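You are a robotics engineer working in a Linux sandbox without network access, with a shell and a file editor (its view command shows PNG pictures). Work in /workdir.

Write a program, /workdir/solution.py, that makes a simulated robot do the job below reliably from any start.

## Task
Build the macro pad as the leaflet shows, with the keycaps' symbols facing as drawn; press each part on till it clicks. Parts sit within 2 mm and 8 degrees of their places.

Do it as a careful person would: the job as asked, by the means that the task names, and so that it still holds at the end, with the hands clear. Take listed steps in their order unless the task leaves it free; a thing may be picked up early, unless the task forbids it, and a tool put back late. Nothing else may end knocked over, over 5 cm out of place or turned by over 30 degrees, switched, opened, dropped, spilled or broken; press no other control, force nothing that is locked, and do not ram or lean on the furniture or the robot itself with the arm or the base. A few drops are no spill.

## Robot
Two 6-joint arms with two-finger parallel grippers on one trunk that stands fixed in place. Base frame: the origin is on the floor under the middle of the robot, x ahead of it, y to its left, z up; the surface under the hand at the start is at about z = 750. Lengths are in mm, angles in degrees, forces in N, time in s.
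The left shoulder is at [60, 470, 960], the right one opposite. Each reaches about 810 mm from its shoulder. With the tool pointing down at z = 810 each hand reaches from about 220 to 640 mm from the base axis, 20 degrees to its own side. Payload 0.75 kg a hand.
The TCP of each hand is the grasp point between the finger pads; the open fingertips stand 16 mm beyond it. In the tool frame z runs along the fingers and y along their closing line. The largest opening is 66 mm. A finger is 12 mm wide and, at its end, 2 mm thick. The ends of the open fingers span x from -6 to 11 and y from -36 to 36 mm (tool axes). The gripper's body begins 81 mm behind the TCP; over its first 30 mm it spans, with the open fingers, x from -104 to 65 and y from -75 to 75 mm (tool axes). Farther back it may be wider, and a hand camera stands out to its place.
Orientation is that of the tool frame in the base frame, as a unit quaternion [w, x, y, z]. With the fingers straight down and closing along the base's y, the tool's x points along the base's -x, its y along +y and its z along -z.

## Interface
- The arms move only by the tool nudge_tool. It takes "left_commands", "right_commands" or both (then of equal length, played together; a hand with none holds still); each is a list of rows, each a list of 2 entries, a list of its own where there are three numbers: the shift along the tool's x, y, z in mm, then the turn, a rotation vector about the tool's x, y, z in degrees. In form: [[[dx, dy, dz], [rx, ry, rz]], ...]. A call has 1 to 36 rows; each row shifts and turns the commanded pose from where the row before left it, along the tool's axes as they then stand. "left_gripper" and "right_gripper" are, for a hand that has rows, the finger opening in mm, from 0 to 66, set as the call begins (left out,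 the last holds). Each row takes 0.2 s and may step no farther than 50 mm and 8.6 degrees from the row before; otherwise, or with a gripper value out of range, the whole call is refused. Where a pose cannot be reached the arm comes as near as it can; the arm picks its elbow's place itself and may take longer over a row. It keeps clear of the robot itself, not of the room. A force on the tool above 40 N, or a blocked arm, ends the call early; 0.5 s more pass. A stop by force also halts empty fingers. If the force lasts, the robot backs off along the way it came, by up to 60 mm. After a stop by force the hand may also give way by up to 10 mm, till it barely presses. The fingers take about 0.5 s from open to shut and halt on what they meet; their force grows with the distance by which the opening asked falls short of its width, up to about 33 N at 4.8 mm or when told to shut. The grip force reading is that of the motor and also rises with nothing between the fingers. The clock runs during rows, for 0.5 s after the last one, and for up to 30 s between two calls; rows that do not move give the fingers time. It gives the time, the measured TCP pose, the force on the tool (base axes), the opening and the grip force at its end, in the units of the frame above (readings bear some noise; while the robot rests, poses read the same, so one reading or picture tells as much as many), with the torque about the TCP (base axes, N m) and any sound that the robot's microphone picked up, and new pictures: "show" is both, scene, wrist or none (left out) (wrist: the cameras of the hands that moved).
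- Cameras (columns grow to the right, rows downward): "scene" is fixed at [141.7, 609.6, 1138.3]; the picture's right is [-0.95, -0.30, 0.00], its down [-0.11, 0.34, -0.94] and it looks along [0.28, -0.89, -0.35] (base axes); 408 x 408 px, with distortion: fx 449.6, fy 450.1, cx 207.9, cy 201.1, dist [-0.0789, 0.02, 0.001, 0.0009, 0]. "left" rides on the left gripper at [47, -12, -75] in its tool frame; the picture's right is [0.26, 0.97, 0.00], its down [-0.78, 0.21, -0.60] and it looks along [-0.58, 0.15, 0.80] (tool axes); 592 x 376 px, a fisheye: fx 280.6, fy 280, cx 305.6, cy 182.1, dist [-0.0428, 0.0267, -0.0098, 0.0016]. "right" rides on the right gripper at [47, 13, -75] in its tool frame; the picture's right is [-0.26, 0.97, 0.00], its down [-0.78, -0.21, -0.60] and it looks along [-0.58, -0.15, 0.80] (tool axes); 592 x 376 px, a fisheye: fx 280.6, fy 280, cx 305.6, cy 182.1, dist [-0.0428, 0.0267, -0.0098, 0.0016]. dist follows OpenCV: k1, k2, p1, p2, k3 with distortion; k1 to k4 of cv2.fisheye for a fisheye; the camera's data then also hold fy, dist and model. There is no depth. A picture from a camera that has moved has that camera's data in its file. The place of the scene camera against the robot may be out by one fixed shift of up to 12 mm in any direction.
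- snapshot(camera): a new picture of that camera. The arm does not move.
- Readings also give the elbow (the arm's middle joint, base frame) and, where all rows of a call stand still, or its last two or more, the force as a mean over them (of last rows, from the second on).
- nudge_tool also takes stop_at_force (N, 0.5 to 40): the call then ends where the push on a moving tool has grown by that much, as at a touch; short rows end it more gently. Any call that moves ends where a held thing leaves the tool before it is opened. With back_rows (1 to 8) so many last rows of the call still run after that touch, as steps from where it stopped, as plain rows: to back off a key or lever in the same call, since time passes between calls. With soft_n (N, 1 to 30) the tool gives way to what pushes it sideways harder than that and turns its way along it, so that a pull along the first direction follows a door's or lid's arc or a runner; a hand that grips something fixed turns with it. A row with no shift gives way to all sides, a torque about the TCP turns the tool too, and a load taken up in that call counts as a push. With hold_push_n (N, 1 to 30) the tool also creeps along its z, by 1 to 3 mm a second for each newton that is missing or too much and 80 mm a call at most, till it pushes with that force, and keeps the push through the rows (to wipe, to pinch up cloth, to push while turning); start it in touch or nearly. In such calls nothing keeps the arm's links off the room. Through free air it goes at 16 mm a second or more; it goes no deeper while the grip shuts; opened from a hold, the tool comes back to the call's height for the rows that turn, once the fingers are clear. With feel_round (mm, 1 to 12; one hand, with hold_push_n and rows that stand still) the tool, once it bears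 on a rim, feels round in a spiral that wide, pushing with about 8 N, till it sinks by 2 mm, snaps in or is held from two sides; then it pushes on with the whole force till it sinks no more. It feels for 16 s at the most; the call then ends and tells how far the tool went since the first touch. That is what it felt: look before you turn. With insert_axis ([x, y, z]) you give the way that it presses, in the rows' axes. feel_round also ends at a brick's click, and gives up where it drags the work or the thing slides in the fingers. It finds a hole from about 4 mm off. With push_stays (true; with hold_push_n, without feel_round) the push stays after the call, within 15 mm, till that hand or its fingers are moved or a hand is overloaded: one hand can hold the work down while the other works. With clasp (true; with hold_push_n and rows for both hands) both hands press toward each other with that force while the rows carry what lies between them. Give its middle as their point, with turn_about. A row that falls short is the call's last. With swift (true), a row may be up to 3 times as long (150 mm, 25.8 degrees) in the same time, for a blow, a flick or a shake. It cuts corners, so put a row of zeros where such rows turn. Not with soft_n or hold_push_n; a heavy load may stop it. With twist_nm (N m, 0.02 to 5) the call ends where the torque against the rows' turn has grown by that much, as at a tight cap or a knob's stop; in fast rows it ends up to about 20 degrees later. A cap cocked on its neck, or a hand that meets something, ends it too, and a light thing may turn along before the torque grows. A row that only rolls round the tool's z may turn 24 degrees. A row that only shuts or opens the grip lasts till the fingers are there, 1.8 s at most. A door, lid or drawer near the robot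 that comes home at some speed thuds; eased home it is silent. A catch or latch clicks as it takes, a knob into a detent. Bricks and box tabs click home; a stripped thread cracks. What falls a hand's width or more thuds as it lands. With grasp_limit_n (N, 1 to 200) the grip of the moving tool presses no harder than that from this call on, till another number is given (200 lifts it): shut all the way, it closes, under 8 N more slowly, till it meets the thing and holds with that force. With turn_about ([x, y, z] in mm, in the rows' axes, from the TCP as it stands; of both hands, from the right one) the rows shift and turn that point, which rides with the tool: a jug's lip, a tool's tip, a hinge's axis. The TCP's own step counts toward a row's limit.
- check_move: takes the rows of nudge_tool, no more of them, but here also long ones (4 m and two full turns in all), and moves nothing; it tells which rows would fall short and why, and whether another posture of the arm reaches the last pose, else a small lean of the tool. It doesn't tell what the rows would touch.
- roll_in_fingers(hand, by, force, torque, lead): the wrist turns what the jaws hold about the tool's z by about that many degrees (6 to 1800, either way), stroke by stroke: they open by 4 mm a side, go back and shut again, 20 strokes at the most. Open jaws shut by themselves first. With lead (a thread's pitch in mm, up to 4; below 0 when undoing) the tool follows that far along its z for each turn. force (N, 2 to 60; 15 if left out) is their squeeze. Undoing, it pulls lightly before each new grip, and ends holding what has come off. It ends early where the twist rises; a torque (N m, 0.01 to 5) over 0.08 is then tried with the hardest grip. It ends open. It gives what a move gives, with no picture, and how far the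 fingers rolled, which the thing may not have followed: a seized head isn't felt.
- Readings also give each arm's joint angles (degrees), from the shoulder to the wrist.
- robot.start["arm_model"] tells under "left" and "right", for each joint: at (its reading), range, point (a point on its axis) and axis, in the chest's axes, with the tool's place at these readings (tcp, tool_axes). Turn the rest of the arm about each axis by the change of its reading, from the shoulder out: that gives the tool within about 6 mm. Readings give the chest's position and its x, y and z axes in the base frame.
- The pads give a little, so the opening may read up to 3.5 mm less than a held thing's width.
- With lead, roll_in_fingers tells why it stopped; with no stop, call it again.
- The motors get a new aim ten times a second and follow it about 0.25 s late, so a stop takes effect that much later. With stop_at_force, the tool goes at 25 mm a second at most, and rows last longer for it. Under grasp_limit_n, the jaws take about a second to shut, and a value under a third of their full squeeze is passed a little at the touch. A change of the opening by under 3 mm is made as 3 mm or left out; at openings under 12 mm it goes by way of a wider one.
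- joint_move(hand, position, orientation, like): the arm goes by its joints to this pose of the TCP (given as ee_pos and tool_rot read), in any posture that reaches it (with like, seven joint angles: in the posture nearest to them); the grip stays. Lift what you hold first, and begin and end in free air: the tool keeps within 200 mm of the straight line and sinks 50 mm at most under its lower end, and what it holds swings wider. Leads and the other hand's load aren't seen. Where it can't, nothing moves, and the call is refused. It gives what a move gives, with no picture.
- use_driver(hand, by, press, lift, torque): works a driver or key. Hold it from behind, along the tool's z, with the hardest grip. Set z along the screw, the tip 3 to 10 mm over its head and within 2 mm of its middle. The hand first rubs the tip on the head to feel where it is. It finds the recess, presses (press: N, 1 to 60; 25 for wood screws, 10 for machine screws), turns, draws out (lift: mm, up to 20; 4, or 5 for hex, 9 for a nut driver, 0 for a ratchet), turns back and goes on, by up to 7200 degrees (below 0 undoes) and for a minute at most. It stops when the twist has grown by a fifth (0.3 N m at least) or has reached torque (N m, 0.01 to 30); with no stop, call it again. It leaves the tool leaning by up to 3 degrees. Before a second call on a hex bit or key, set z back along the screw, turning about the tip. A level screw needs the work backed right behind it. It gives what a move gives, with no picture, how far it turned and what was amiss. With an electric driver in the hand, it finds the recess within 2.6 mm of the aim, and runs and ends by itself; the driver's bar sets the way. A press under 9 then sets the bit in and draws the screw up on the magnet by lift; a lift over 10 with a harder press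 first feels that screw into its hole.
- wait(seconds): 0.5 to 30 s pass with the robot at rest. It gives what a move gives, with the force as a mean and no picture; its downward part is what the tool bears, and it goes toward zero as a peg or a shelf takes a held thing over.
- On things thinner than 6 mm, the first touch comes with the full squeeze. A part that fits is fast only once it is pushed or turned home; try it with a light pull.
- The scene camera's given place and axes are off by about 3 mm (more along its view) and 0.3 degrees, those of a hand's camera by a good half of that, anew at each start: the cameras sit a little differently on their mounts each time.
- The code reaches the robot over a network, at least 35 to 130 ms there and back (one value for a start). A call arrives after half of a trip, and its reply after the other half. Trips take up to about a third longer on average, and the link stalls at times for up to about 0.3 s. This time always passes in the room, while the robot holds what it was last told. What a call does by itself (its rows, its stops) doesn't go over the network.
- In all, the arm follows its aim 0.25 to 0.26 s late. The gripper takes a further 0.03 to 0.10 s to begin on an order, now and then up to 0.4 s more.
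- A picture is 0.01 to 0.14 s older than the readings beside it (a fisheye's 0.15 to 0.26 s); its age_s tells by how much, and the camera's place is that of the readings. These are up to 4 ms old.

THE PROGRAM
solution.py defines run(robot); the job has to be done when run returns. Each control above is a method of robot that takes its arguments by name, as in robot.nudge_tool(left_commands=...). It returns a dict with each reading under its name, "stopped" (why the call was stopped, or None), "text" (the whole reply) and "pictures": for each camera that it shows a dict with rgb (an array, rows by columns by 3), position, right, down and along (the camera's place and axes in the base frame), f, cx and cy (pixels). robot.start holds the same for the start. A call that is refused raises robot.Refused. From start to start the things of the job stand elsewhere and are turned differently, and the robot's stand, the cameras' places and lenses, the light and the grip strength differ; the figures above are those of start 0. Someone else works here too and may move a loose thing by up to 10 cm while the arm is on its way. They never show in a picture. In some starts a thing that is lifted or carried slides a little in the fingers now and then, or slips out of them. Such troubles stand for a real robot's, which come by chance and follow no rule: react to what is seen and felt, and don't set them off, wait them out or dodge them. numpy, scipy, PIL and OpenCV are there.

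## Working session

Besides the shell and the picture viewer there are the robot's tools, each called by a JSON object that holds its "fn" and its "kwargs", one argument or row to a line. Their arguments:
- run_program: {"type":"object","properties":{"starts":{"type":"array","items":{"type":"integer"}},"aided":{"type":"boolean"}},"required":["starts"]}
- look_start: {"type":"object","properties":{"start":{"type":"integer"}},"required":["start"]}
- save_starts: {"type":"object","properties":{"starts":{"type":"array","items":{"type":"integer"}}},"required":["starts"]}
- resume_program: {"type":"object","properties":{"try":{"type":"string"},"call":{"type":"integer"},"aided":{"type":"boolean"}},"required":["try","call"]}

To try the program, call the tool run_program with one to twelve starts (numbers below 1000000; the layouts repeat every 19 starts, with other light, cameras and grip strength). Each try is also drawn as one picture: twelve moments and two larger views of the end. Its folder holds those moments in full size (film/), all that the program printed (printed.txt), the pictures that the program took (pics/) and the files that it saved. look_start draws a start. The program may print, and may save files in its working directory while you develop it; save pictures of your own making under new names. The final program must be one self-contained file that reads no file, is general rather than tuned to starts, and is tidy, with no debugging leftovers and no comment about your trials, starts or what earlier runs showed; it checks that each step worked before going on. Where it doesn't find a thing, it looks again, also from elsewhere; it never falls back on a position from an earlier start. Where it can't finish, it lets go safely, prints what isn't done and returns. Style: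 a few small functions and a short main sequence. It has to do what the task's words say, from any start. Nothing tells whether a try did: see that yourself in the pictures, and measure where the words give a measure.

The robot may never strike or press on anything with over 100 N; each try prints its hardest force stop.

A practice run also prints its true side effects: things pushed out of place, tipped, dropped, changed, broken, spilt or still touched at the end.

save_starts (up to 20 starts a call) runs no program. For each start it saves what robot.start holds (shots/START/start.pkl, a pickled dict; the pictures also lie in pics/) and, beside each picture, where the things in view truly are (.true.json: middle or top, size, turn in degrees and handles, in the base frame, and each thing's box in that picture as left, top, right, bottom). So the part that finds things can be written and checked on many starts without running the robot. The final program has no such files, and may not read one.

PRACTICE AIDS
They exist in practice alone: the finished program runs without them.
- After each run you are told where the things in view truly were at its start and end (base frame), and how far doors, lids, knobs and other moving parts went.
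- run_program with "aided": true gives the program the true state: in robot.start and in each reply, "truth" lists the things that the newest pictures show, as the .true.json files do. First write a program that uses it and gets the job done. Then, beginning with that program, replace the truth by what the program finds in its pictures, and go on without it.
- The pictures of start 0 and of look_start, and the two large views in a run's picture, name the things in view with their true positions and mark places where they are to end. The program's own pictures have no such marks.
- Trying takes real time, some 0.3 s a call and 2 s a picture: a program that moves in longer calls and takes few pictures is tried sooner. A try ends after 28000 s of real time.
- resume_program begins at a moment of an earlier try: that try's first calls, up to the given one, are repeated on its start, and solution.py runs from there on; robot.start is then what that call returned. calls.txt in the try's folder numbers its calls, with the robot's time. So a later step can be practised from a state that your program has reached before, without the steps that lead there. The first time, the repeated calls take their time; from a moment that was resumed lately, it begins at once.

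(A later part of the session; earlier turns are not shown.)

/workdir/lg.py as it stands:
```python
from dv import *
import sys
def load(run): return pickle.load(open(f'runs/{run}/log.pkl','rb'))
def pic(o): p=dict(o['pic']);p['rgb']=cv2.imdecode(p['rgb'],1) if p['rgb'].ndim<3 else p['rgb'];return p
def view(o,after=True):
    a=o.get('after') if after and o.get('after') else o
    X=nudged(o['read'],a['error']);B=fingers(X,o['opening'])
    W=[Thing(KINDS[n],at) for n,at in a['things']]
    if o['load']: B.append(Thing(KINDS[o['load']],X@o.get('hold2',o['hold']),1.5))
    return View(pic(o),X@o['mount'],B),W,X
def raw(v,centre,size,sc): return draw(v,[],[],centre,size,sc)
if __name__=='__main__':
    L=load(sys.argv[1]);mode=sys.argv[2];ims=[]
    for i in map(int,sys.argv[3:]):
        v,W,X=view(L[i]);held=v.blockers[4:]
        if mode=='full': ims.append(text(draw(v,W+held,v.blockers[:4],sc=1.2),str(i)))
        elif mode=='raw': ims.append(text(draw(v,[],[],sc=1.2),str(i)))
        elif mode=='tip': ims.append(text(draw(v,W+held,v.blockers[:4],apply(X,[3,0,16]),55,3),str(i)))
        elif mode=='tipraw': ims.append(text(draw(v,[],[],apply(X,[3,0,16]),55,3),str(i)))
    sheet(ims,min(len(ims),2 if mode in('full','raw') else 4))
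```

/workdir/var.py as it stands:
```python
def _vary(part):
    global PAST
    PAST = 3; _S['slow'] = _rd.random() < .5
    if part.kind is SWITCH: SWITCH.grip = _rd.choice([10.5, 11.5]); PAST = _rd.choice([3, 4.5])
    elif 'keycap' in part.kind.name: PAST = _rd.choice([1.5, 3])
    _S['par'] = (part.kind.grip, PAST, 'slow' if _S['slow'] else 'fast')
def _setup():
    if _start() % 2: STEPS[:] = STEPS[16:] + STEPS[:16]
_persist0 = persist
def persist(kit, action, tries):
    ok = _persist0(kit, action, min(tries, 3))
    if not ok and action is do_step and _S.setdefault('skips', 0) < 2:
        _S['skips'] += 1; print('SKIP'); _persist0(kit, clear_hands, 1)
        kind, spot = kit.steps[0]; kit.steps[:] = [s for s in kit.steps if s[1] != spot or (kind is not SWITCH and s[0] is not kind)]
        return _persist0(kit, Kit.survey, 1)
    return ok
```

```bash
cd /workdir && wc -l main.py dev.py var.py lg.py t23.py && sed -n 1,330p main.py
```

```text
  953 main.py
   92 dev.py
   16 var.py
   20 lg.py
   20 t23.py
 1101 total
"""Builds the macro pad: switches, keycaps, display and knobs, in the leaflet's order.

Everything is found with the hand cameras, first by colour and then by fitting its edges.
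The same edge fit tells how far a hand truly is from its reading. Poses are 4 x 4 matrices in
the base frame; lengths are in mm and angles in degrees.
"""
import itertools
from dataclasses import dataclass

import cv2
import numpy as np
from numpy.linalg import inv, norm
from scipy.spatial import ConvexHull
from scipy.spatial.transform import Rotation


class Trouble(Exception):
    """A step did not work."""


# ---------------------------------------------------------------------------------- geometry

UP = np.array([0., 0, 1])
DOWN = np.diag([-1., 1, -1])


def rot(vector):
    return cv2.Rodrigues(np.radians(np.asarray(vector, float)))[0]


def pose(place=(0, 0, 0), axes=np.eye(3)):
    M = np.eye(4)
    M[:3, :3], M[:3, 3] = axes, place
    return M


def twist(six):
    return pose(six[:3], rot(six[3:]))


def apply(M, points):
    return np.asarray(points, float) @ M[:3, :3].T + M[:3, 3]


def shifted(M, by):
    return pose(M[:3, 3] + by, M[:3, :3])


def gap(A, B=np.eye(4)):
    """The shift and the turn that take pose B to pose A."""
    turn = Rotation.from_matrix(A[:3, :3] @ B[:3, :3].T).as_rotvec(degrees=True)
    return np.r_[A[:3, 3] - B[:3, 3], turn]


def nudged(M, six):
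    return pose(M[:3, 3] + six[:3], rot(six[3:]) @ M[:3, :3])


def yaw_of(M):
    return np.degrees(np.arctan2(M[1, 0], M[0, 0]))


def upright(place, yaw):
    return pose(place, rot(yaw * UP))


def wrapped(angle, period=360):
    return (angle + period / 2) % period - period / 2


def box(length, width, z, corner=0., at=(0, 0)):
    """The outline of a level rectangle, with rounded corners if asked."""
    points = []
    for k, signs in enumerate([(1, 1), (-1, 1), (-1, -1), (1, -1)]):
        centre = at + np.multiply(signs, [length / 2 - corner, width / 2 - corner])
        for t in np.radians(90 * k + np.linspace(0, 90, 4 if corner else 1)):
            points.append([*(centre + corner * np.array([np.cos(t), np.sin(t)])), z])
    return np.array(points)


def circle(diameter, z, count=24):
    t = np.arange(count) * 2 * np.pi / count
    return np.c_[diameter / 2 * np.cos(t), diameter / 2 * np.sin(t), np.full(count, z)]


def sides(*outlines):
    return [pair for o in outlines for pair in zip(o, np.roll(o, -1, 0))]


# ------------------------------------------------------------------------------------ models

class Shape:
    """A convex body with some sharp lines on it."""

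    def __init__(self, solid, lines=(), silhouette=True):
        self.solid, self.silhouette = np.vstack(solid), silhouette
        self.lines = np.reshape(lines, (-1, 2, 3))
        self.planes = np.unique(ConvexHull(self.solid).equations.round(4), axis=0)
        self.middle = (self.solid.max(0) + self.solid.min(0)) / 2
        self.radius = norm(self.solid - self.middle, axis=1).max()

    def edges(self, eye):
        """The segments that show as edges from the eye."""
        if not self.silhouette:
            return self.lines
        rays, ahead = self.solid - eye, self.middle - eye
        across = np.cross(ahead, [1, .1, .01])
        flat = np.c_[rays @ across, rays @ np.cross(ahead, across) / norm(ahead)]
        flat *= 1000 / (rays @ ahead)[:, None]
        rim = cv2.convexHull(flat.astype(np.float32), returnPoints=False).ravel()
        return np.vstack([self.lines, sides(self.solid[rim])])

    def hides(self, eye, points, margin):
        outside = self.planes[:, :3] @ eye + self.planes[:, 3] - margin
        slope = (points - eye) @ self.planes[:, :3].T
        crossing = -outside / np.where(np.abs(slope) < 1e-9, 1e-9, slope)
        enter = np.where(slope < 0, crossing, 0).max(1).clip(0)
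        return enter < np.where(slope >= 0, crossing, 1).min(1).clip(None, 1)


@dataclass(eq=False)
class Kind:
    """How a thing looks and, for a part, how it is held and fitted. Its origin is at its foot."""
    name: str
    shape: Shape
    colour: tuple = ()      # hue, saturation and brightness, against the grey mat
    patches: tuple = ()     # where it has that colour
    contrast: float = .1    # how much they stand out at the least
    yaws: tuple = (0,)      # the turns to try in a search
    symmetry: float = 90    # the turn after which it is the same again; 0 if it is round
    rest: float = 0         # height of the foot over the mat while it lies ready
    grip: float = 0         # height of the fingertips over the foot
    width: float = 0        # the opening that holds it
    seat: float = 0         # height of the foot over the pad's top when it is home
    hover: float = 0        # height over that from which it is pressed on


@dataclass(eq=False)
class Thing:
    kind: Kind
    at: np.ndarray
    margin: float = .7

    @property
    def place(self):
        return self.at[:3, 3]


def moved(things, move):
    return [Thing(t.kind, move @ t.at) for t in things]


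def carry(things, move):
    for thing in things:
        thing.at = move @ thing.at


def keycap(name, colour, symmetry, *symbol):
    solid = [box(17.8, 17.8, 0, 2.2), box(17.8, 17.8, 4.8, 2.2), box(14.5, 14.5, 11.7, 2.2)]
    marks = [np.c_[np.array(s)[:, :2], np.full(len(s), 11.7)] for s in symbol]
    return Kind(name + ' keycap', Shape(solid, sides(*marks)), colour, [box(16, 16, 9)],
                yaws=(0, 30, -30), symmetry=symmetry, grip=2, width=16.6, seat=6, hover=6)


def arrows(way):
    return [[(3.77, way * y), (-3.77, way * y), (0, way * (y - 4.27))] for y in (4.27, 0)]


def knob(name, colour, diameter):
    top = circle(diameter, 15.7, 32)
    return Kind(name + ' knob', Shape([circle(diameter, 0), top], sides(top), False), colour, [top],
                symmetry=0, grip=6, width=diameter - .4, seat=3, hover=13)


PAD_HEIGHT = 17.8
HOLES = [(x, 23.5 + 19.05 * (k - 1.5)) for x in (6, -37) for k in range(4)]
SLOT = (42, 23.5)
SHAFTS = [(22, -47), (-29, -47)]
RAIL_Y, RAIL_WIDTH = 244, 12
RAILS = [box(230, RAIL_WIDTH, 13.5, at=(0, y)) for y in (RAIL_Y, -RAIL_Y)]
PLUS = [p for x, y in [(1, 1), (-1, 1), (-1, -1), (1, -1)]
        for p in [(3.5 * x, .84 * y), (.84 * x, .84 * y), (.84 * x, 3.5 * y)][::x * y]]

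BOARD = Kind('board', Shape([box(230, 500, -2), box(230, 500, -8)],
                            sides(*RAILS) + sides(box(230, 470, -2))[1::2], False),
             (33, .45, 1.8), RAILS, .04, range(-30, 31, 5))
PAD = Kind('pad', Shape([box(114, 150, -1.5, 5.7), box(114, 150, -15, 5.7)],
                        sides(box(114, 150, 0, 5.7), box(3.8, 13.1, 0, at=SLOT),
                              *[box(14.45, 14.45, 0, at=h) for h in HOLES]), False),
           (223, .38, .75), [box(114, 150, 0)], .1, range(-40, 41, 10), rest=PAD_HEIGHT)
SWITCH = Kind('switch', Shape([box(15.4, 15.4, 7.9), box(15.4, 15.4, 9.3), box(11.75, 11.75, 14.6)],
                              sides(box(6.4, 6.4, 14.6))),
              (5, .68, 1.5), [box(6.4, 6.4, 15)], yaws=(0, 30, -30),
              rest=1, grip=11, width=12.9, seat=-7.9, hover=6.5)
KEYCAPS = [  # in the order of HOLES: the back row, then the front row, each from the right
    keycap('green', (114, .54, 1.2), 360, [(3.3, 2.64), (-3.3, 2.64), (0, -4.23)]),
    keycap('yellow', (45, .74, 2.2), 180, *[box(6.1, 1.84, 0, at=(0, y)) for y in (1.75, -1.75)]),
    keycap('orange', (23, .77, 2.1), 90, box(6.06, 6.06, 0)),
    keycap('red', (2, .75, 1.6), 90, circle(6.64, 0, 16)),
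    keycap('white', (29, .1, 2.2), 90, PLUS),
    keycap('purple', (276, .51, 1.4), 180, box(2.15, 7.54, 0)),
    keycap('blue', (227, .58, 1.6), 360, *arrows(1)),
    keycap('teal', (173, .58, 1.4), 360, *arrows(-1))]
DISPLAY = Kind('display', Shape([box(15.8, 46, 16.3), box(15.8, 46, 6.3)],
                                sides(box(11.6, 39.8, 16.3), box(16, 46, 16.3)), False),
               (218, .08, .45), [box(14.8, 45, 16.3)], yaws=range(-90, 90, 15),
               symmetry=180, grip=11.5, width=15.6, seat=-6.3, hover=9)
KNOBS = [knob('small', (39, .68, 1.9), 19.2), knob('large', (28, .04, 2.3), 29.2)]
STEPS = ([(SWITCH, hole) for hole in HOLES[3::-1] + HOLES[:3:-1]] + list(zip(KEYCAPS, HOLES))
         + [(DISPLAY, SLOT)] + list(zip(KNOBS, SHAFTS)))

# A shut finger in the tool frame: its blade, its knuckle, and the edges that the camera sees.
TIP = np.array([-1.35, 0, 16.3])
BLADE = np.array([TIP, [8, 0, 16.4], [-1.35, 3, 16.3], [8, 3, 16.6],
                  [-27, 7, -56], [-27, 30, -56], [19, 5, -38], [19.3, 25.5, -38]])
KNUCKLE = np.array([[x, y, z] for y in (4.5, 40) for x, z in
                    [(-27, -80), (-27, -56), (19, -36), (28, -42), (33, -54), (30, -80)]])
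FINGER_LINES = np.array([[[-24.93, 6.41, -49.7], [-1.35, -.1, 16.3]], [[-1.35, -.1, 16.3], [8, 0, 16.4]],
                         [[8.07, 3, 16.6], [18.1, 23.08, -32.3]]])
FINGERS = [(way, Kind('finger', Shape([body * [1, way, 1]]))) for way in (1, -1) for body in (BLADE, KNUCKLE)]
WRIST, BRACKET = np.array([0, 0, -200]), np.array([-104, 0, -81])


# ------------------------------------------------------------------------------------ vision

NEAR, WIDE = (8, 5, 3, 2), (24, 16, 10, 7, 5, 3, 2)     # how far edges are sought, round by round, px
LEVEL = (3, 3, .01, .01, .01, 6)                        # the freedom of a thing that lies level
GOOD, FAIR = .8, .55                                    # shares of a model's edges that are found


def guesses(*offsets):
    """No offset, then each of these either way."""
    return [np.zeros(6)] + [way * np.array(o, float) for o in offsets for way in (1, -1)]


class View:
    """One picture of a hand camera, with the camera's pose and what the hand hides of it."""

    def __init__(self, picture, at, blockers=()):
        self.rgb, self.at, self.blockers = picture['rgb'].astype(np.float32) + 1, at, list(blockers)
        self.focal = np.array([picture['f'], picture['fy']])
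        self.centre = np.array([picture['cx'], picture['cy']])
        self.bend = [*picture['dist'][::-1], 1]
        light, tint = np.sqrt(self.rgb + 3).mean(2, keepdims=True), np.log(self.rgb + 30)
        self.tones = cv2.GaussianBlur(16 * light + 250 * (tint - tint.mean(2, keepdims=True)), (0, 0), .7)

    def project(self, points):
        p = apply(inv(self.at), points)
        radius = np.hypot(p[..., :1], p[..., 1:2]) + 1e-9
        angle = np.arctan2(radius, p[..., 2:])
        return self.centre + self.focal * p[..., :2] * angle * np.polyval(self.bend, angle ** 2) / radius

    def shows(self, points, covers):
        """Which points are in the picture and behind none of the covers."""
        uv, eye = self.project(points), self.at[:3, 3]
        shown = (uv > 4).all(1) & (uv < np.array(self.rgb.shape[1::-1]) - 5).all(1)
        shown &= norm(uv - self.centre, axis=1) < 270
        rays = (points - eye) / norm(points - eye, axis=1, keepdims=True)
        for cover in covers if shown.any() else ():
            shape = cover.kind.shape
            middle = apply(cover.at, shape.middle) - eye
            near = shown & (middle @ middle - (rays @ middle) ** 2 < (shape.radius + 2) ** 2)
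            if near.any():
                into = inv(cover.at)
                shown[near] = ~shape.hides(apply(into, eye), apply(into, points[near]), cover.margin)
        return shown

    def samples(self, things, covers):
        """Points along the visible edges of the things, and the edges' directions there."""
        found = [np.zeros((0, 6))]
        for thing in things:
            edges = apply(thing.at, thing.kind.shape.edges(apply(inv(thing.at), self.at[:3, 3])))
            pixels = norm(np.diff(self.project(edges), axis=1)[:, 0], axis=1)
            counts = np.maximum(pixels // 2.5, pixels > 1.2).clip(0, 150).astype(int)
            which = np.repeat(np.arange(len(edges)), counts)
            share = (np.arange(len(which)) - (counts.cumsum() - counts)[which] + .5) / counts[which]
            along = edges[which, 1] - edges[which, 0]
            points = edges[which, 0] + along * share[:, None]
            shown = self.shows(points, [t for t in things + covers if t is not thing])
            found.append(np.c_[points, along / norm(along, axis=1, keepdims=True)][shown])
        return np.hsplit(np.vstack(found), 2)

    def seek(self, uv, normals, reach):
        """How far along each normal the nearest clear edge lies, and how clear it is."""
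        steps = np.arange(-reach - 1.5, reach + 1.6, .5)
        line = uv[:, None] + steps[:, None] * normals[:, None]
        aside = normals[:, None, ::-1] * [1, -1]
        profile = sum(cv2.remap(self.tones, (line + k * aside).astype(np.float32), None, cv2.INTER_LINEAR)
                      for k in (-1, 0, 1)) / 3
        slope, steps = norm(profile[:, 2:] - profile[:, :-2], axis=2), steps[2:-2]
        peak = (slope[:, 1:-1] >= slope[:, :-2]) & (slope[:, 1:-1] > slope[:, 2:])
        score = peak * slope[:, 1:-1].clip(0, 25) ** .7 * np.exp(-.5 * (steps / (.6 * reach)) ** 2)
        rows, best = np.arange(len(uv)), score.argmax(1)
        a, b, c = (slope[rows, best + k] for k in range(3))
        offset = steps[best] + np.clip(.25 * (a - c) / np.minimum(a - 2 * b + c, -1e-6), -.5, .5)
        return offset, (peak[rows, best] & (b > 3)) * np.minimum(b / 12, 1)

    def align(self, things, covers, frame, freedom, reaches=NEAR, start=np.zeros(6), least=20):
        """Moves the things as one onto their edges in the picture. Freedom is how far they may well be
        off, along and about the frame's axes. Gives the share of edges that match, and the move."""
        def move(x):
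            return frame @ twist(x) @ inv(frame)

        def miss(x):
            return ((self.project(apply(move(x), points)) - uv) * normals).sum(1) - offset

        x, prior = start, np.diag(1 / np.square(freedom))
        for reach in reaches:
            points, along = self.samples(moved(things, move(x)), covers)
            if len(points) < least:
                return 0, np.eye(4)
            uv = self.project(points)
            normals = (self.project(points + .1 * along) - uv)[:, ::-1] * [1, -1]
            normals /= norm(normals, axis=1, keepdims=True) + 1e-9
            offset, clarity = self.seek(uv, normals, reach)
            points = apply(inv(move(x)), points)
            rest = miss(x)
            J = np.transpose([(miss(x + .01 * e) - rest) / .01 for e in np.eye(6)])
            for _ in range(4):
                weight = clarity ** 2 / (1 + (4 * rest / reach) ** 2) / (.5 + reach / 5) ** 2
                step = -np.linalg.solve(J.T @ (J * weight[:, None]) + prior, J.T @ (weight * rest) + prior @ x)
                x, rest = x + step, rest + J @ step
        return np.mean((np.abs(rest) < .7) & (clarity > 0)), move(x)

    def fit(self, things, covers, frame, freedom, starts):
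        """Aligns from one start after the other, and then from afar, till the match is good."""
        best = 0, np.eye(4)
        for reaches, start in [(NEAR, s) for s in starts] + [(WIDE, starts[0])]:
            result = self.align(things, covers, frame, freedom, reaches, start)
            best = result if result[0] > best[0] + .02 else best
```

```bash
cd /workdir && sed -n 330,640p main.py
```

```text
            best = result if result[0] > best[0] + .02 else best
            if best[0] > GOOD:
                break
        return best

    def grey(self, board=None):
        """The colour of the mat or, while that is not found, of the picture's middle tones."""
        if board:
            points = apply(board.at, np.mgrid[-100:101:8, -230:231:8, 0:1].reshape(3, -1).T)
            uv = self.project(points[self.shows(points, self.blockers)]).round().astype(int)
            if len(uv) > 30:
                return np.median(self.rgb[uv[:, 1], uv[:, 0]], axis=0)
        pixels = self.rgb[::4, ::4].reshape(-1, 3)
        low, high = np.percentile(pixels.sum(1), [55, 85])
        return np.median(pixels[(pixels.sum(1) >= low) & (pixels.sum(1) <= high)], axis=0)

    def candidates(self, kind, floor, board=None, cell=1.5, half=200):
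        """Things of this kind wherever a patch of its colour and size stands out, the likeliest first."""
        z = floor + kind.rest
        corner = self.at[:2, 3] + self.at[:2, 2] * (self.at[2, 3] - z) / 2 - cell * half
        xy = corner + cell * np.mgrid[:2 * half, :2 * half].transpose(1, 2, 0)
        uv = self.project(np.dstack([xy, np.full(xy.shape[:2], z + kind.patches[0][0, 2])]))
        flat = cv2.remap(self.rgb / self.grey(board), uv.astype(np.float32), None, cv2.INTER_LINEAR)
        hue, saturation, value = cv2.split(cv2.cvtColor(flat + 1e-3, cv2.COLOR_RGB2HSV))
        h, s, v = kind.colour
        alike = np.exp(-.5 * ((wrapped(hue - h) * s / 6) ** 2 + ((saturation - s) / .16) ** 2
                              + (np.log(value / v) / .45) ** 2))
        found = []
        for yaw in kind.yaws:
            score = cv2.filter2D(alike, -1, stencil(kind, yaw, cell), borderType=cv2.BORDER_CONSTANT)
            peaks = (score == cv2.dilate(score, np.ones((9, 9)))) & (score > kind.contrast)
            found += [(s, upright([*p, z], yaw)) for s, p in zip(score[peaks], xy[peaks])]
        return [Thing(kind, at) for _, at in sorted(found, key=lambda f: -f[0])]

    def best_of(self, group, places, covers, freedom, needed):
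        """The pose of a large thing that matches best, if enough of it is in the picture."""
        best = needed, None
        for at in places:
            trial = moved(group, at @ inv(group[0].at))
            match, move = self.align(trial, self.blockers + covers, at, freedom, WIDE, least=130)
            best = (match, move @ at) if match > best[0] else best
        return best[1]


def stencil(kind, yaw, cell):
    """A filter for the mean over the kind's patches less the mean over a band around them."""
    outlines = [(p @ rot(yaw * UP).T)[:, 1::-1] / cell for p in kind.patches]
    half = int(np.abs(outlines).max()) + 6
    inside = np.zeros((2 * half + 1,) * 2, np.uint8)
    cv2.fillPoly(inside, [(o + half).round().astype(np.int32) for o in outlines], 1)
    band = cv2.dilate(inside, np.ones((9, 9))) - cv2.dilate(inside, np.ones((3, 3)))
    return inside / inside.sum() - band / band.sum()


# ------------------------------------------------------------------------------------- hands

TABLE = 750                 # about
EASY, FARTHEST = 575, 588   # level distance from shoulder to wrist
CLEAR = 90                  # height of the TCP over the mat at which a hand may travel


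class Hand:
    """One arm. It knows the pose it was told (aim) and how far it truly is from its reading (error)."""

    def __init__(self, robot, side):
        self.robot, self.side, self.reply = robot, side, robot.start
        self.way = 1 if side == 'left' else -1
        self.shoulder = np.array([60, 470 * self.way])
        self.aim, self.error = self.read(), np.zeros(6)
        self.mount, self.mount_match = None, 0
        self.load, self.hold = None, None   # the part that it holds, and its pose in the tool frame
        self.lean, self.clicked = None, False

    def reading(self, name):
        return self.reply[f'{self.side}_{name}']

    def read(self):
        return pose(self.reading('ee_pos'), Rotation.from_quat(np.roll(self.reading('tool_rot'), -1)).as_matrix())

    def true(self):
        return nudged(self.read(), self.error)

    def as_read(self, tool):
        return pose(tool[:3, 3] - self.error[:3], rot(self.error[3:]).T @ tool[:3, :3])

    def slant(self, tilt=30, swing=0):
        """Tool axes with the jaws across the key rows, the wrist out to its side and the camera upright."""
        return rot(self.way * swing * UP) @ rot([-self.way * tilt, 0, 0]) @ rot(self.way * 90 * UP) @ DOWN

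    def stretch(self, tool, shifts=0):
        return norm(apply(tool, WRIST)[:2] + shifts - self.shoulder, axis=-1)

    def rows(self, aims):
        """The rows that lead through these aims, rounded as the robot rounds them."""
        rows = []
        for aim in aims:
            step = gap(inv(self.aim) @ aim)
            step = np.r_[step[:3].round(1), step[3:].round(2) * (norm(step[3:]) > .05)]
            rows.append([step[:3].tolist(), step[3:].tolist()])
            self.aim = self.aim @ twist(step)
        return rows

    def path(self, goals, stride):
        aims = [self.aim]
        for goal in goals:
            start, way = aims[-1], gap(goal, aims[-1])
            way[3:] *= norm(way[3:]) > .8   # a small turn shakes the wrist more than it helps
            count = int(np.ceil(max(norm(way[:3]) / stride, norm(way[3:]) / 7, 1)))
            aims += [nudged(start, way * (k + 1) / count) for k in range(count)]
        return aims[1:]

    def go(self, *tools, stride=30, opening=None):
        aims = self.path([self.as_read(tool) for tool in tools], stride)
        aims += aims[-1:]
        for k in range(0, len(aims), 36):
            play({self: aims[k:k + 36]}, opening)

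    def shift(self, by, stride=4):
        play({self: self.path([shifted(self.aim, by)], stride)})

    def grip(self, opening):
        play({self: [self.aim] * 3}, opening)

    def rise(self, to):
        """Goes straight up till the TCP is truly about that high."""
        for _ in range(4):
            short = to - self.true()[2, 3]
            if short > 8:
                self.shift((short + 8) * UP, stride=8)

    def travel(self, tool, floor, opening=None):
        """Goes over everything on the board to a pose above it."""
        self.rise(floor + CLEAR - 10)
        ends = [nudged(self.aim, self.error), tool]
        self.go(*[shifted(end, max(floor + CLEAR - end[2, 3], 0) * UP) for end in ends], opening=opening)

    def park(self, floor):
        tool = pose([330, 340 * self.way, floor + 190], self.slant())
        if norm(gap(self.true(), tool)[:3]) > 50:
            self.travel(tool, floor)

    def settle(self, point, goal, tolerance):
        """Brings a point of the tool to the goal in small steps, against the joints' friction."""
        before = None
        for _ in range(22):
            miss = goal - apply(self.true(), point)
            if (np.abs(miss) < tolerance).all():
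                break
            if miss[2] < -2.5 or norm(miss[:2]) > 4:
                step, before = miss * [.7, .7, .6], None
            else:
                change = 0 if before is None else miss - before
                step, before = np.clip(.5 * miss + .7 * change, -.6, .6), miss
            self.shift(step)

    def bear_down(self, force):
        """Goes straight down till the push has grown by that much."""
        for _ in range(3):
            if play({self: self.path([shifted(self.aim, -24 * UP)], 2)}, stop_at_force=force)['stopped']:
                break

    def photograph(self):
        picture = play({self: [self.aim]}, show='wrist')['pictures'][self.side]
        if self.mount_match < .9 and not self.load and self.reading('opening') > 20:
            self.calibrate(picture)
        tool, half = self.true(), self.reading('opening') / 2
        blockers = [Thing(finger, tool @ pose([0, way * half, 0]), .5) for way, finger in FINGERS]
        if self.load:
            blockers.append(Thing(self.load.kind, tool @ self.hold, 1.5))
        return View(picture, tool @ self.mount, blockers)

    def calibrate(self, picture):
        """Finds where the camera sits on the hand from where it sees the fingers."""
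        axes = Rotation.from_matrix(np.transpose([picture[k] for k in ('right', 'down', 'along')]))
        given = inv(self.read()) @ pose(picture['position'], axes.as_matrix())
        lines = FINGER_LINES + [0, self.reading('opening') / 2, 0]
        lines = np.vstack([lines, lines * [1, -1, 1]])
        jaws = Thing(Kind('jaws', Shape(lines, lines, False)), np.eye(4))
        match, move = View(picture, given).align([jaws], [], pose(given[:3, 3]), [1.5] * 3 + [.12] * 3, WIDE)
        if match >= self.mount_match:
            self.mount, self.mount_match = inv(move) @ given, match

    def correct(self, view, move):
        """Takes into account that the hand and its view are truly off by this move."""
        self.error = gap(move @ self.true(), self.read())
        carry([view] + view.blockers, move)

    def check_hold(self, view):
        """Measures how the part lies between the fingers, and gives how well that matches."""
        kind, tool = self.load.kind, self.true()
        part = Thing(kind, tool @ self.hold)
        pinch = pose(apply(part.at, kind.grip * UP), upright(0, yaw_of(part.at))[:3, :3])
        match, move = view.fit([part], view.blockers[:len(FINGERS)], pinch, (.4, 1.5, 1.5, 6, 4, 2),
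                               guesses([0, 0, 0, 10, 0, 0], [0, 0, 0, 0, 10, 0], [0, 2.5, 0, 0, 0, 0], [0, 0, 4, 0, 0, 0]))
        if match > FAIR:
            self.hold = inv(tool) @ move @ part.at
        return match


def play(plans, opening=None, **options):
    """One call that takes each of these hands through its aims."""
    touching = 'hold_push_n' in options or 'stop_at_force' in options
    for hand, aims in plans.items():
        options[hand.side + '_commands'] = hand.rows(aims)
        if opening is not None:
            options[hand.side + '_gripper'] = float(opening)
    reply = hand.robot.nudge_tool(**options)
    for hand in plans:
        hand.reply = reply
        hand.clicked |= 'snap' in reply['text']
        if reply['stopped']:
            hand.aim = hand.read()
    if reply['stopped'] and not touching:
        raise Trouble(f'a move was stopped ({reply["stopped"]})')
    return reply


# ---------------------------------------------------------------------------------- the kit

# Where a hand looks for the pad (x, y to its own side), and then, from the pad, for the rest.
PAD_VIEWS = [(400, 160), (450, 40), (340, 40), (450, 280), (300, 280)]
PART_VIEWS = [[(-10, 60), (-60, 160), (25, 160)], [(25, 220), (-60, 220), (-100, 40), (70, 60), (-20, 120)]]


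class Kit:
    """Where the board, the pad and the parts are, and what is done."""

    def __init__(self, robot):
        self.hands = [Hand(robot, 'right'), Hand(robot, 'left')]
        self.pad, self.board = Thing(PAD, pose((TABLE + 8 + PAD_HEIGHT) * UP)), None
        self.loose, self.fitted, self.steps = [], [], list(STEPS)
        self.slid = np.zeros(3)     # how far the hands have moved the board

    @property
    def floor(self):
        return self.pad.place[2] - PAD_HEIGHT

    @property
    def built(self):
        return [self.pad] + self.fitted

    @property
    def things(self):
        return self.built + self.loose + ([self.board] if self.board else [])

    def seat(self, kind, spot):
        return self.pad.at @ pose([*spot, kind.seat])

    def needed(self):
        """The kinds of the parts that should still lie about."""
        kinds = [kind for kind, _ in self.steps]
        return kinds[1:] if any(hand.load for hand in self.hands) else kinds

    def missing(self):
        kinds = self.needed()
        for part in self.loose:
            kinds.remove(part.kind)
        return kinds

    def visit(self, hand, tool, opening=None):
        """Takes one hand to a pose over the board, with the other one out of its way."""
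        for other in self.hands:
            if other is not hand:
                other.park(self.floor)
        hand.travel(tool, self.floor, None if hand.load else opening)

    def look_from(self, hand, place):
        """A picture from this place, or from as near to it as the arm reaches."""
        tool = pose(place, hand.slant())
        inward = np.r_[hand.shoulder - apply(tool, WRIST)[:2], 0]
        self.visit(hand, shifted(tool, inward * max(1 - EASY / norm(inward), 0)), 55)
        return hand.photograph()

    def register(self, hand, view, things, turn):
        """Corrects the hand's pose by these things in its picture, if they match."""
        frame = pose(apply(hand.true(), 30 * UP))
        match, move = view.fit(things, view.blockers, frame, [4, 4, 3] + [turn] * 3, guesses())
        if match > FAIR:
            hand.correct(view, inv(move))
        return match > FAIR

    def look(self, hand, group):
        """Measures where a group of things lies against the hand."""
        view, first = hand.photograph(), group[0]
        if first is self.board:
            self.register(hand, view, self.things, 3)
        else:
            self.register(hand, view, self.built + self.loose, .6)
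        covers = view.blockers + [t for t in self.things if t not in group]
        starts = guesses([3, 0, 0, 0, 0, 0], [0, 3, 0, 0, 0, 0])
        match, move = view.fit(group, covers, first.at, (3, 3, 1, .01, .01, 6), starts)
        if match < FAIR:
            raise Trouble(f'the {first.kind.name} is not where it was')
        level = pose((first.place - apply(move, first.place)) * UP)
        hand.correct(view, level)
        carry(group, level @ move)
        return view

    def survey(self):
        """Finds the pad, the board and all parts that are still to be fitted."""
        self.board, self.loose = None, []
        self.find_pad()
        tracks, sightings, sure = [], [], False
        for views in PART_VIEWS:
            for hand, (x, y) in itertools.product(self.hands, views):
                first = not any(h is hand for h, _, _ in tracks)
                if first or views is PART_VIEWS[0] or not sure:
                    view = self.look_from(hand, apply(self.pad.at, [x, y * hand.way, 115]))
                    if self.anchor(hand, view) if first else self.register(hand, view, self.things, 1.5):
                        tracks.append((hand, hand.true(), hand.read()))
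                        sightings += self.sight(view)
```

```bash
cd /workdir && sed -n 640,1000p main.py
```

```text
                        sightings += self.sight(view)
                        sure = self.choose(sightings)
        if not self.board or len({hand for hand, _, _ in tracks}) < 2:
            raise Trouble('the board was not found')
        self.square_up(tracks)

    def pad_in(self, view):
        places = [t.at for t in view.candidates(PAD, self.floor)[:10]]
        return view.best_of(self.built, places, [], (10, 10, 10, 4, 4, 6), GOOD)

    def find_pad(self):
        for (x, y), hand in itertools.product(PAD_VIEWS, self.hands):
            at = self.pad_in(self.look_from(hand, [x, y * hand.way, TABLE + 215]))
            if at is not None:
                return carry(self.built, upright([*at[:2, 3], self.pad.place[2]], yaw_of(at)) @ inv(self.pad.at))
        raise Trouble('the pad was not found')

    def anchor(self, hand, view):
        """Ties a hand whose error is not known yet to the pad, if that is in the picture."""
        at = self.pad_in(view)
        if at is not None:
            hand.correct(view, self.pad.at @ inv(at))
        return at is not None

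    def find_board(self, view):
        """A rail alone leaves open where along it the board lies, so several places are tried."""
        rough = [t for t in view.candidates(BOARD, self.floor)
                 if (np.abs(apply(inv(t.at), self.pad.place)[:2]) < [130, 200]).all()]
        places = [t.at @ pose([x, 0, 0]) for t in rough[:3] for x in range(-60, 61, 20)]
        at = view.best_of(rough[:1], places, self.built, (10, 10, .01, .01, .01, 4), .92)
        return None if at is None else Thing(BOARD, at)

    def sight(self, view):
        """All in this picture that may be a part, each with its match."""
        self.board = self.board or self.find_board(view)
        sightings = []
        for kind in dict.fromkeys(self.needed() if self.board else ()):
            for part in list(filter(self.on_mat, view.candidates(kind, self.floor, self.board)))[:30]:
                match, move = view.align([part], view.blockers + self.built, part.at, LEVEL, least=30)
                carry([part], move)
                if match > FAIR and view.shows(apply(part.at, kind.shape.solid), view.blockers).mean() > .9:
                    sightings.append((match, part))
        return sightings

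    def choose(self, sightings):
        """Takes the best sightings for the parts, and tells whether all are found beyond doubt."""
        self.loose, worst = [], 0
        for match, part in sorted(sightings, key=lambda s: -s[0]):
            if part.kind in self.missing() and all(norm(t.place - part.place) > 13 for t in self.loose):
                self.loose.append(part)
                worst = match
        return self.board and not self.missing() and (worst > .72 or not self.loose)

    def on_mat(self, part):
        on_board, on_pad = (np.abs(apply(inv(t.at), part.place)[:2]) for t in (self.board, self.pad))
        return (on_board < [115, 238]).all() and (on_pad > [62, 80]).any()

    def square_up(self, tracks):
        """Turns and shifts all that was found so that, on the whole, the hands are where they read."""
        true, read = (np.array([track[k][:3, 3] for track in tracks]) for k in (1, 2))
        a, b = ((p - p.mean(0)) @ [1, 1j, 0] for p in (true, read))
        move = upright(read.mean(0), np.angle(np.vdot(a, b), deg=True)) @ pose(-true.mean(0))
        carry(self.things, move)
        for hand, true, read in tracks:
            hand.error = gap(move @ true, read)


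# ----------------------------------------------------------------------------------- the job

PAST = 3


def tool_for(kind, at, slant):
    """The tool's pose that holds a part at this pose, with the lower corner of the tips past its middle."""
    past = slant[:, 0] * [1, 1, 0]
    return at @ pose(kind.grip * UP + PAST * past / norm(past) - slant @ TIP, slant)


def squared(kit, part):
    """Of the poses in which the part is the same, the one that is turned least against the pad."""
    turn = yaw_of(inv(kit.pad.at) @ part.at)
    return part.at @ upright(0, (wrapped(turn, part.kind.symmetry) if part.kind.symmetry else 0) - turn)


def grasps(kit, part, spot, shifts=0):
    """Each way to move the part to its seat, as (stretch of the arm, hand, slant)."""
    kind = part.kind
    for hand in kit.hands:
        for slant in [hand.slant()] if kind.symmetry else [hand.slant(32, swing) for swing in (0, 20)]:
            take, put = (tool_for(kind, at, slant) for at in (squared(kit, part), kit.seat(kind, spot)))
            bracket = apply(inv(kit.pad.at) @ take, BRACKET)
            if (np.abs(bracket[:2]) > [75, 95]).any() or bracket[2] > 30:
                yield np.maximum(hand.stretch(take, shifts), hand.stretch(put, shifts)), hand, slant


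def pairs(kit):
    """The steps that are left, each with a loose part for it."""
    parts = sorted(kit.loose, key=lambda part: -norm(part.place - kit.pad.place))
    for kind, spot in kit.steps:
        part = next((p for p in parts if p.kind is kind), None)
        if part:
            parts.remove(part)
            yield part, spot


def bring_within_reach(kit):
    """Slides the board no farther than it takes for the arms to reach every part and its seat."""
    shifts = np.vstack([[0, 0], np.mgrid[-70:-9:5, -90:91:5].reshape(2, -1).T - kit.slid[:2]])
    worst = np.zeros(len(shifts))
    for part, spot in pairs(kit):
        worst = np.maximum(worst, np.min([g[0] for g in grasps(kit, part, spot, shifts)] or [worst], axis=0))
    best = np.argmin(norm(shifts, axis=1) + 10 * (worst - EASY).clip(0))
    if worst[0] > max(worst[best], EASY) + 7:
        slide_board(kit, np.r_[shifts[best], 0])


def straddle_rail(kit, hand):
    """Brings the open fingers round a free stretch of the rail on the hand's side."""
    def room(spot):
        return min([norm(t.place - spot[:3, 3]) - t.kind.shape.radius for t in kit.loose] + [40])

    spot = max((kit.board.at @ pose([x, RAIL_Y * hand.way, 5]) for x in range(-70, 11, 5)), key=room)
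    tool = spot @ pose(-DOWN @ TIP, DOWN)
    hand.travel(tool, kit.floor, RAIL_WIDTH + 16)
    kit.look(hand, [kit.board])
    hand.go(shifted(tool, 25 * UP), stride=10)
    kit.look(hand, [kit.board])
    hand.settle(TIP, spot[:3, 3], (3, 1, 1.5))


def drag(hands, by):
    """Moves the hands level and together, though they trail their aims. Gives how far they came."""
    starts = np.array([hand.read()[:3, 3] for hand in hands])
    for _ in range(5):
        done = ([hand.read()[:3, 3] for hand in hands] - starts) * [1, 1, 0]
        count = int(norm(by - done, axis=1).max() / 4 + .5)
        if count:
            play({hand: [shifted(hand.aim, way * (k + 1) / count) for k in range(count)]
                  for hand, way in zip(hands, by - done)})
    play({hand: [pose(hand.aim[:3, 3] + (hand.read() - hand.aim)[:3, 3] * [k, k, 0], hand.aim[:3, :3])
                 for k in (.25, .5, .75, 1)] for hand in hands})
    return ([hand.read()[:3, 3] for hand in hands] - starts).mean(0) * [1, 1, 0]


def slide_board(kit, by):
    """Takes the board by both rails and slides it over the table."""
    errors = [hand.error for hand in kit.hands]
    try:
        for hand in kit.hands:
            straddle_rail(kit, hand)
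        play({hand: [hand.aim] * 3 for hand in kit.hands}, 0)
        if any(abs(hand.reading('opening') - RAIL_WIDTH) > 4 for hand in kit.hands):
            raise Trouble('a rail of the board was missed')
        done = drag(kit.hands, by)
        carry(kit.things, pose(done))
        kit.slid += done
    finally:
        play({hand: [hand.aim] * 3 for hand in kit.hands}, RAIL_WIDTH + 16)
        for hand, error in zip(kit.hands, errors):
            hand.rise(kit.floor + CLEAR)
            hand.error = error


def close_in(kit, hand, part, slant, higher):
    """Brings the open fingers round the part."""
    def tool(height):
        return shifted(tool_for(part.kind, squared(kit, part), slant), height * UP)

    hand.go(tool(14), stride=10)
    for _ in range(4):
        kit.look(hand, [part])
        goal, tolerance = apply(tool(higher), TIP), np.array([.35, 1, .8])
        if (np.abs(goal - apply(hand.true(), TIP)) < 1.3 * tolerance).all():
            break
        hand.settle(TIP, goal, tolerance)


def pick(kit, part, spot):
    """Takes the part with the hand that reaches it and its seat best, and gives that hand."""
    kind = part.kind
    stretch, hand, slant = min(grasps(kit, part, spot), key=lambda g: g[0], default=(np.inf, None, None))
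    if stretch > FARTHEST:
        raise Trouble(f'the {kind.name} is out of reach')
    kit.visit(hand, tool_for(kind, squared(kit, part), slant), kind.width + 11)
    kit.look(hand, [part])
    higher = 0
    for _ in range(3):
        close_in(kit, hand, part, slant, higher)
        hand.hold = inv(hand.true()) @ squared(kit, part)
        hand.hold[1, 3] = 0
        hand.grip(0)
        wider = hand.reading('opening') - kind.width
        if abs(wider) < .8:
            kit.loose.remove(part)
            hand.load, hand.lean, hand.clicked = part, slant, False
            return hand
        hand.grip(kind.width + 11)
        higher += np.sign(wider)
    raise Trouble(f'the {kind.name} was not gripped')


def bring_over(kit, hand, at, hover, group):
    """Brings the held part just over that pose, looking at the things of the group on the way."""
    def tool(height):
        axes = at()[:3, :3] @ hand.lean
        return pose(at()[:3, 3] + (height + 2) * UP - axes @ apply(hand.hold, 2 * UP), axes)

    def look():
        if hand.check_hold(kit.look(hand, group)) < FAIR:
            raise Trouble(f'the {hand.load.kind.name} does not lie right in the fingers')

    kit.visit(hand, tool(0))
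    look()
    hand.go(tool(hover + 10), stride=10)
    for _ in range(4):
        look()
        foot = apply(hand.hold, 2 * UP)
        goal, tolerance = apply(tool(hover), foot), np.array([.5, .5, 1.2])
        if (np.abs(goal - apply(hand.true(), foot)) < 1.5 * tolerance).all():
            break
        hand.settle(foot, goal, tolerance)


def press_home(kit, hand, spot):
    """Presses the held part on till it clicks, and lets go of it."""
    kind = hand.load.kind
    bring_over(kit, hand, lambda: kit.seat(kind, spot), kind.hover, kit.built)
    down = (-UP @ hand.aim[:3, :3]).tolist()
    reply = play({hand: [hand.aim] * 3}, hold_push_n=24, feel_round=3, insert_axis=down)
    height = (hand.true() @ hand.hold - kit.seat(kind, spot))[2, 3]
    if not hand.clicked or not reply['stopped']:
        hand.bear_down(20 if height < kind.hover - 2.5 and not hand.clicked else 1)
    if hand.clicked:
        kit.fitted.append(Thing(kind, kit.seat(kind, spot)))
        kit.steps.pop(0)
        hand.load = None
        hand.grip(kind.width + 10)
    hand.rise(kit.floor + CLEAR - 10)
    if hand.load:
        raise Trouble(f'the {kind.name} did not click')


def put_back(kit, hand):
    """Sets the held part down where it was taken."""
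    part = hand.load
    tool = pose(part.place, squared(kit, part)[:3, :3] @ hand.lean)
    tool = shifted(tool, part.place - (tool @ hand.hold)[:3, 3])
    kit.visit(hand, tool)
    hand.go(shifted(tool, 12 * UP), stride=10)
    hand.settle(hand.hold[:3, 3], part.place + 2 * UP, (2, 2, 1.5))
    hand.bear_down(6)
    hand.load = None
    hand.grip(part.kind.width + 11)
    hand.rise(kit.floor + CLEAR - 10)


def do_step(kit):
    kind, spot = kit.steps[0]
    hand = next((h for h in kit.hands if h.load), None)
    if not hand:
        if not any(part.kind is kind for part in kit.loose):
            raise Trouble(f'the {kind.name} was not found')
        bring_within_reach(kit)
        hand = pick(kit, *next(pairs(kit)))
    press_home(kit, hand, spot)


def recover(kit, failures):
    """Finds everything anew. A part that has failed twice in this grip is set down first."""
    for hand in kit.hands:
        hand.grip(0 if hand.load else None)
        if hand.load and hand.reading('opening') < hand.load.kind.width - 5:
            hand.load = None
        hand.rise(kit.floor + CLEAR - 10)
        if hand.load and failures % 2 == 0:
            put_back(kit, hand)
    kit.survey()


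def persist(kit, action, tries):
    """Does the action, looking round anew after each mishap. Tells whether it got done."""
    for failures in range(tries):
        try:
            if failures:
                recover(kit, failures)
            action(kit)
            return True
        except (Trouble, kit.hands[0].robot.Refused) as trouble:
            print('Trouble:', trouble)
    return False


def slide_back(kit):
    if norm(kit.slid) > 15:
        slide_board(kit, -kit.slid - [4, 0, 0])


def clear_hands(kit):
    for hand in kit.hands:
        if hand.load:
            put_back(kit, hand)
        hand.park(kit.floor)


def run(robot):
    kit = Kit(robot)
    if persist(kit, Kit.survey, 2):
        while kit.steps and persist(kit, do_step, 6):
            pass
        persist(kit, clear_hands, 2)
        persist(kit, slide_back, 3)
    persist(kit, clear_hands, 2)
    left = ', '.join(kind.name for kind, _ in kit.steps)
    print(f'Not fitted: {left}.' if left else 'The macro pad is built.')
```

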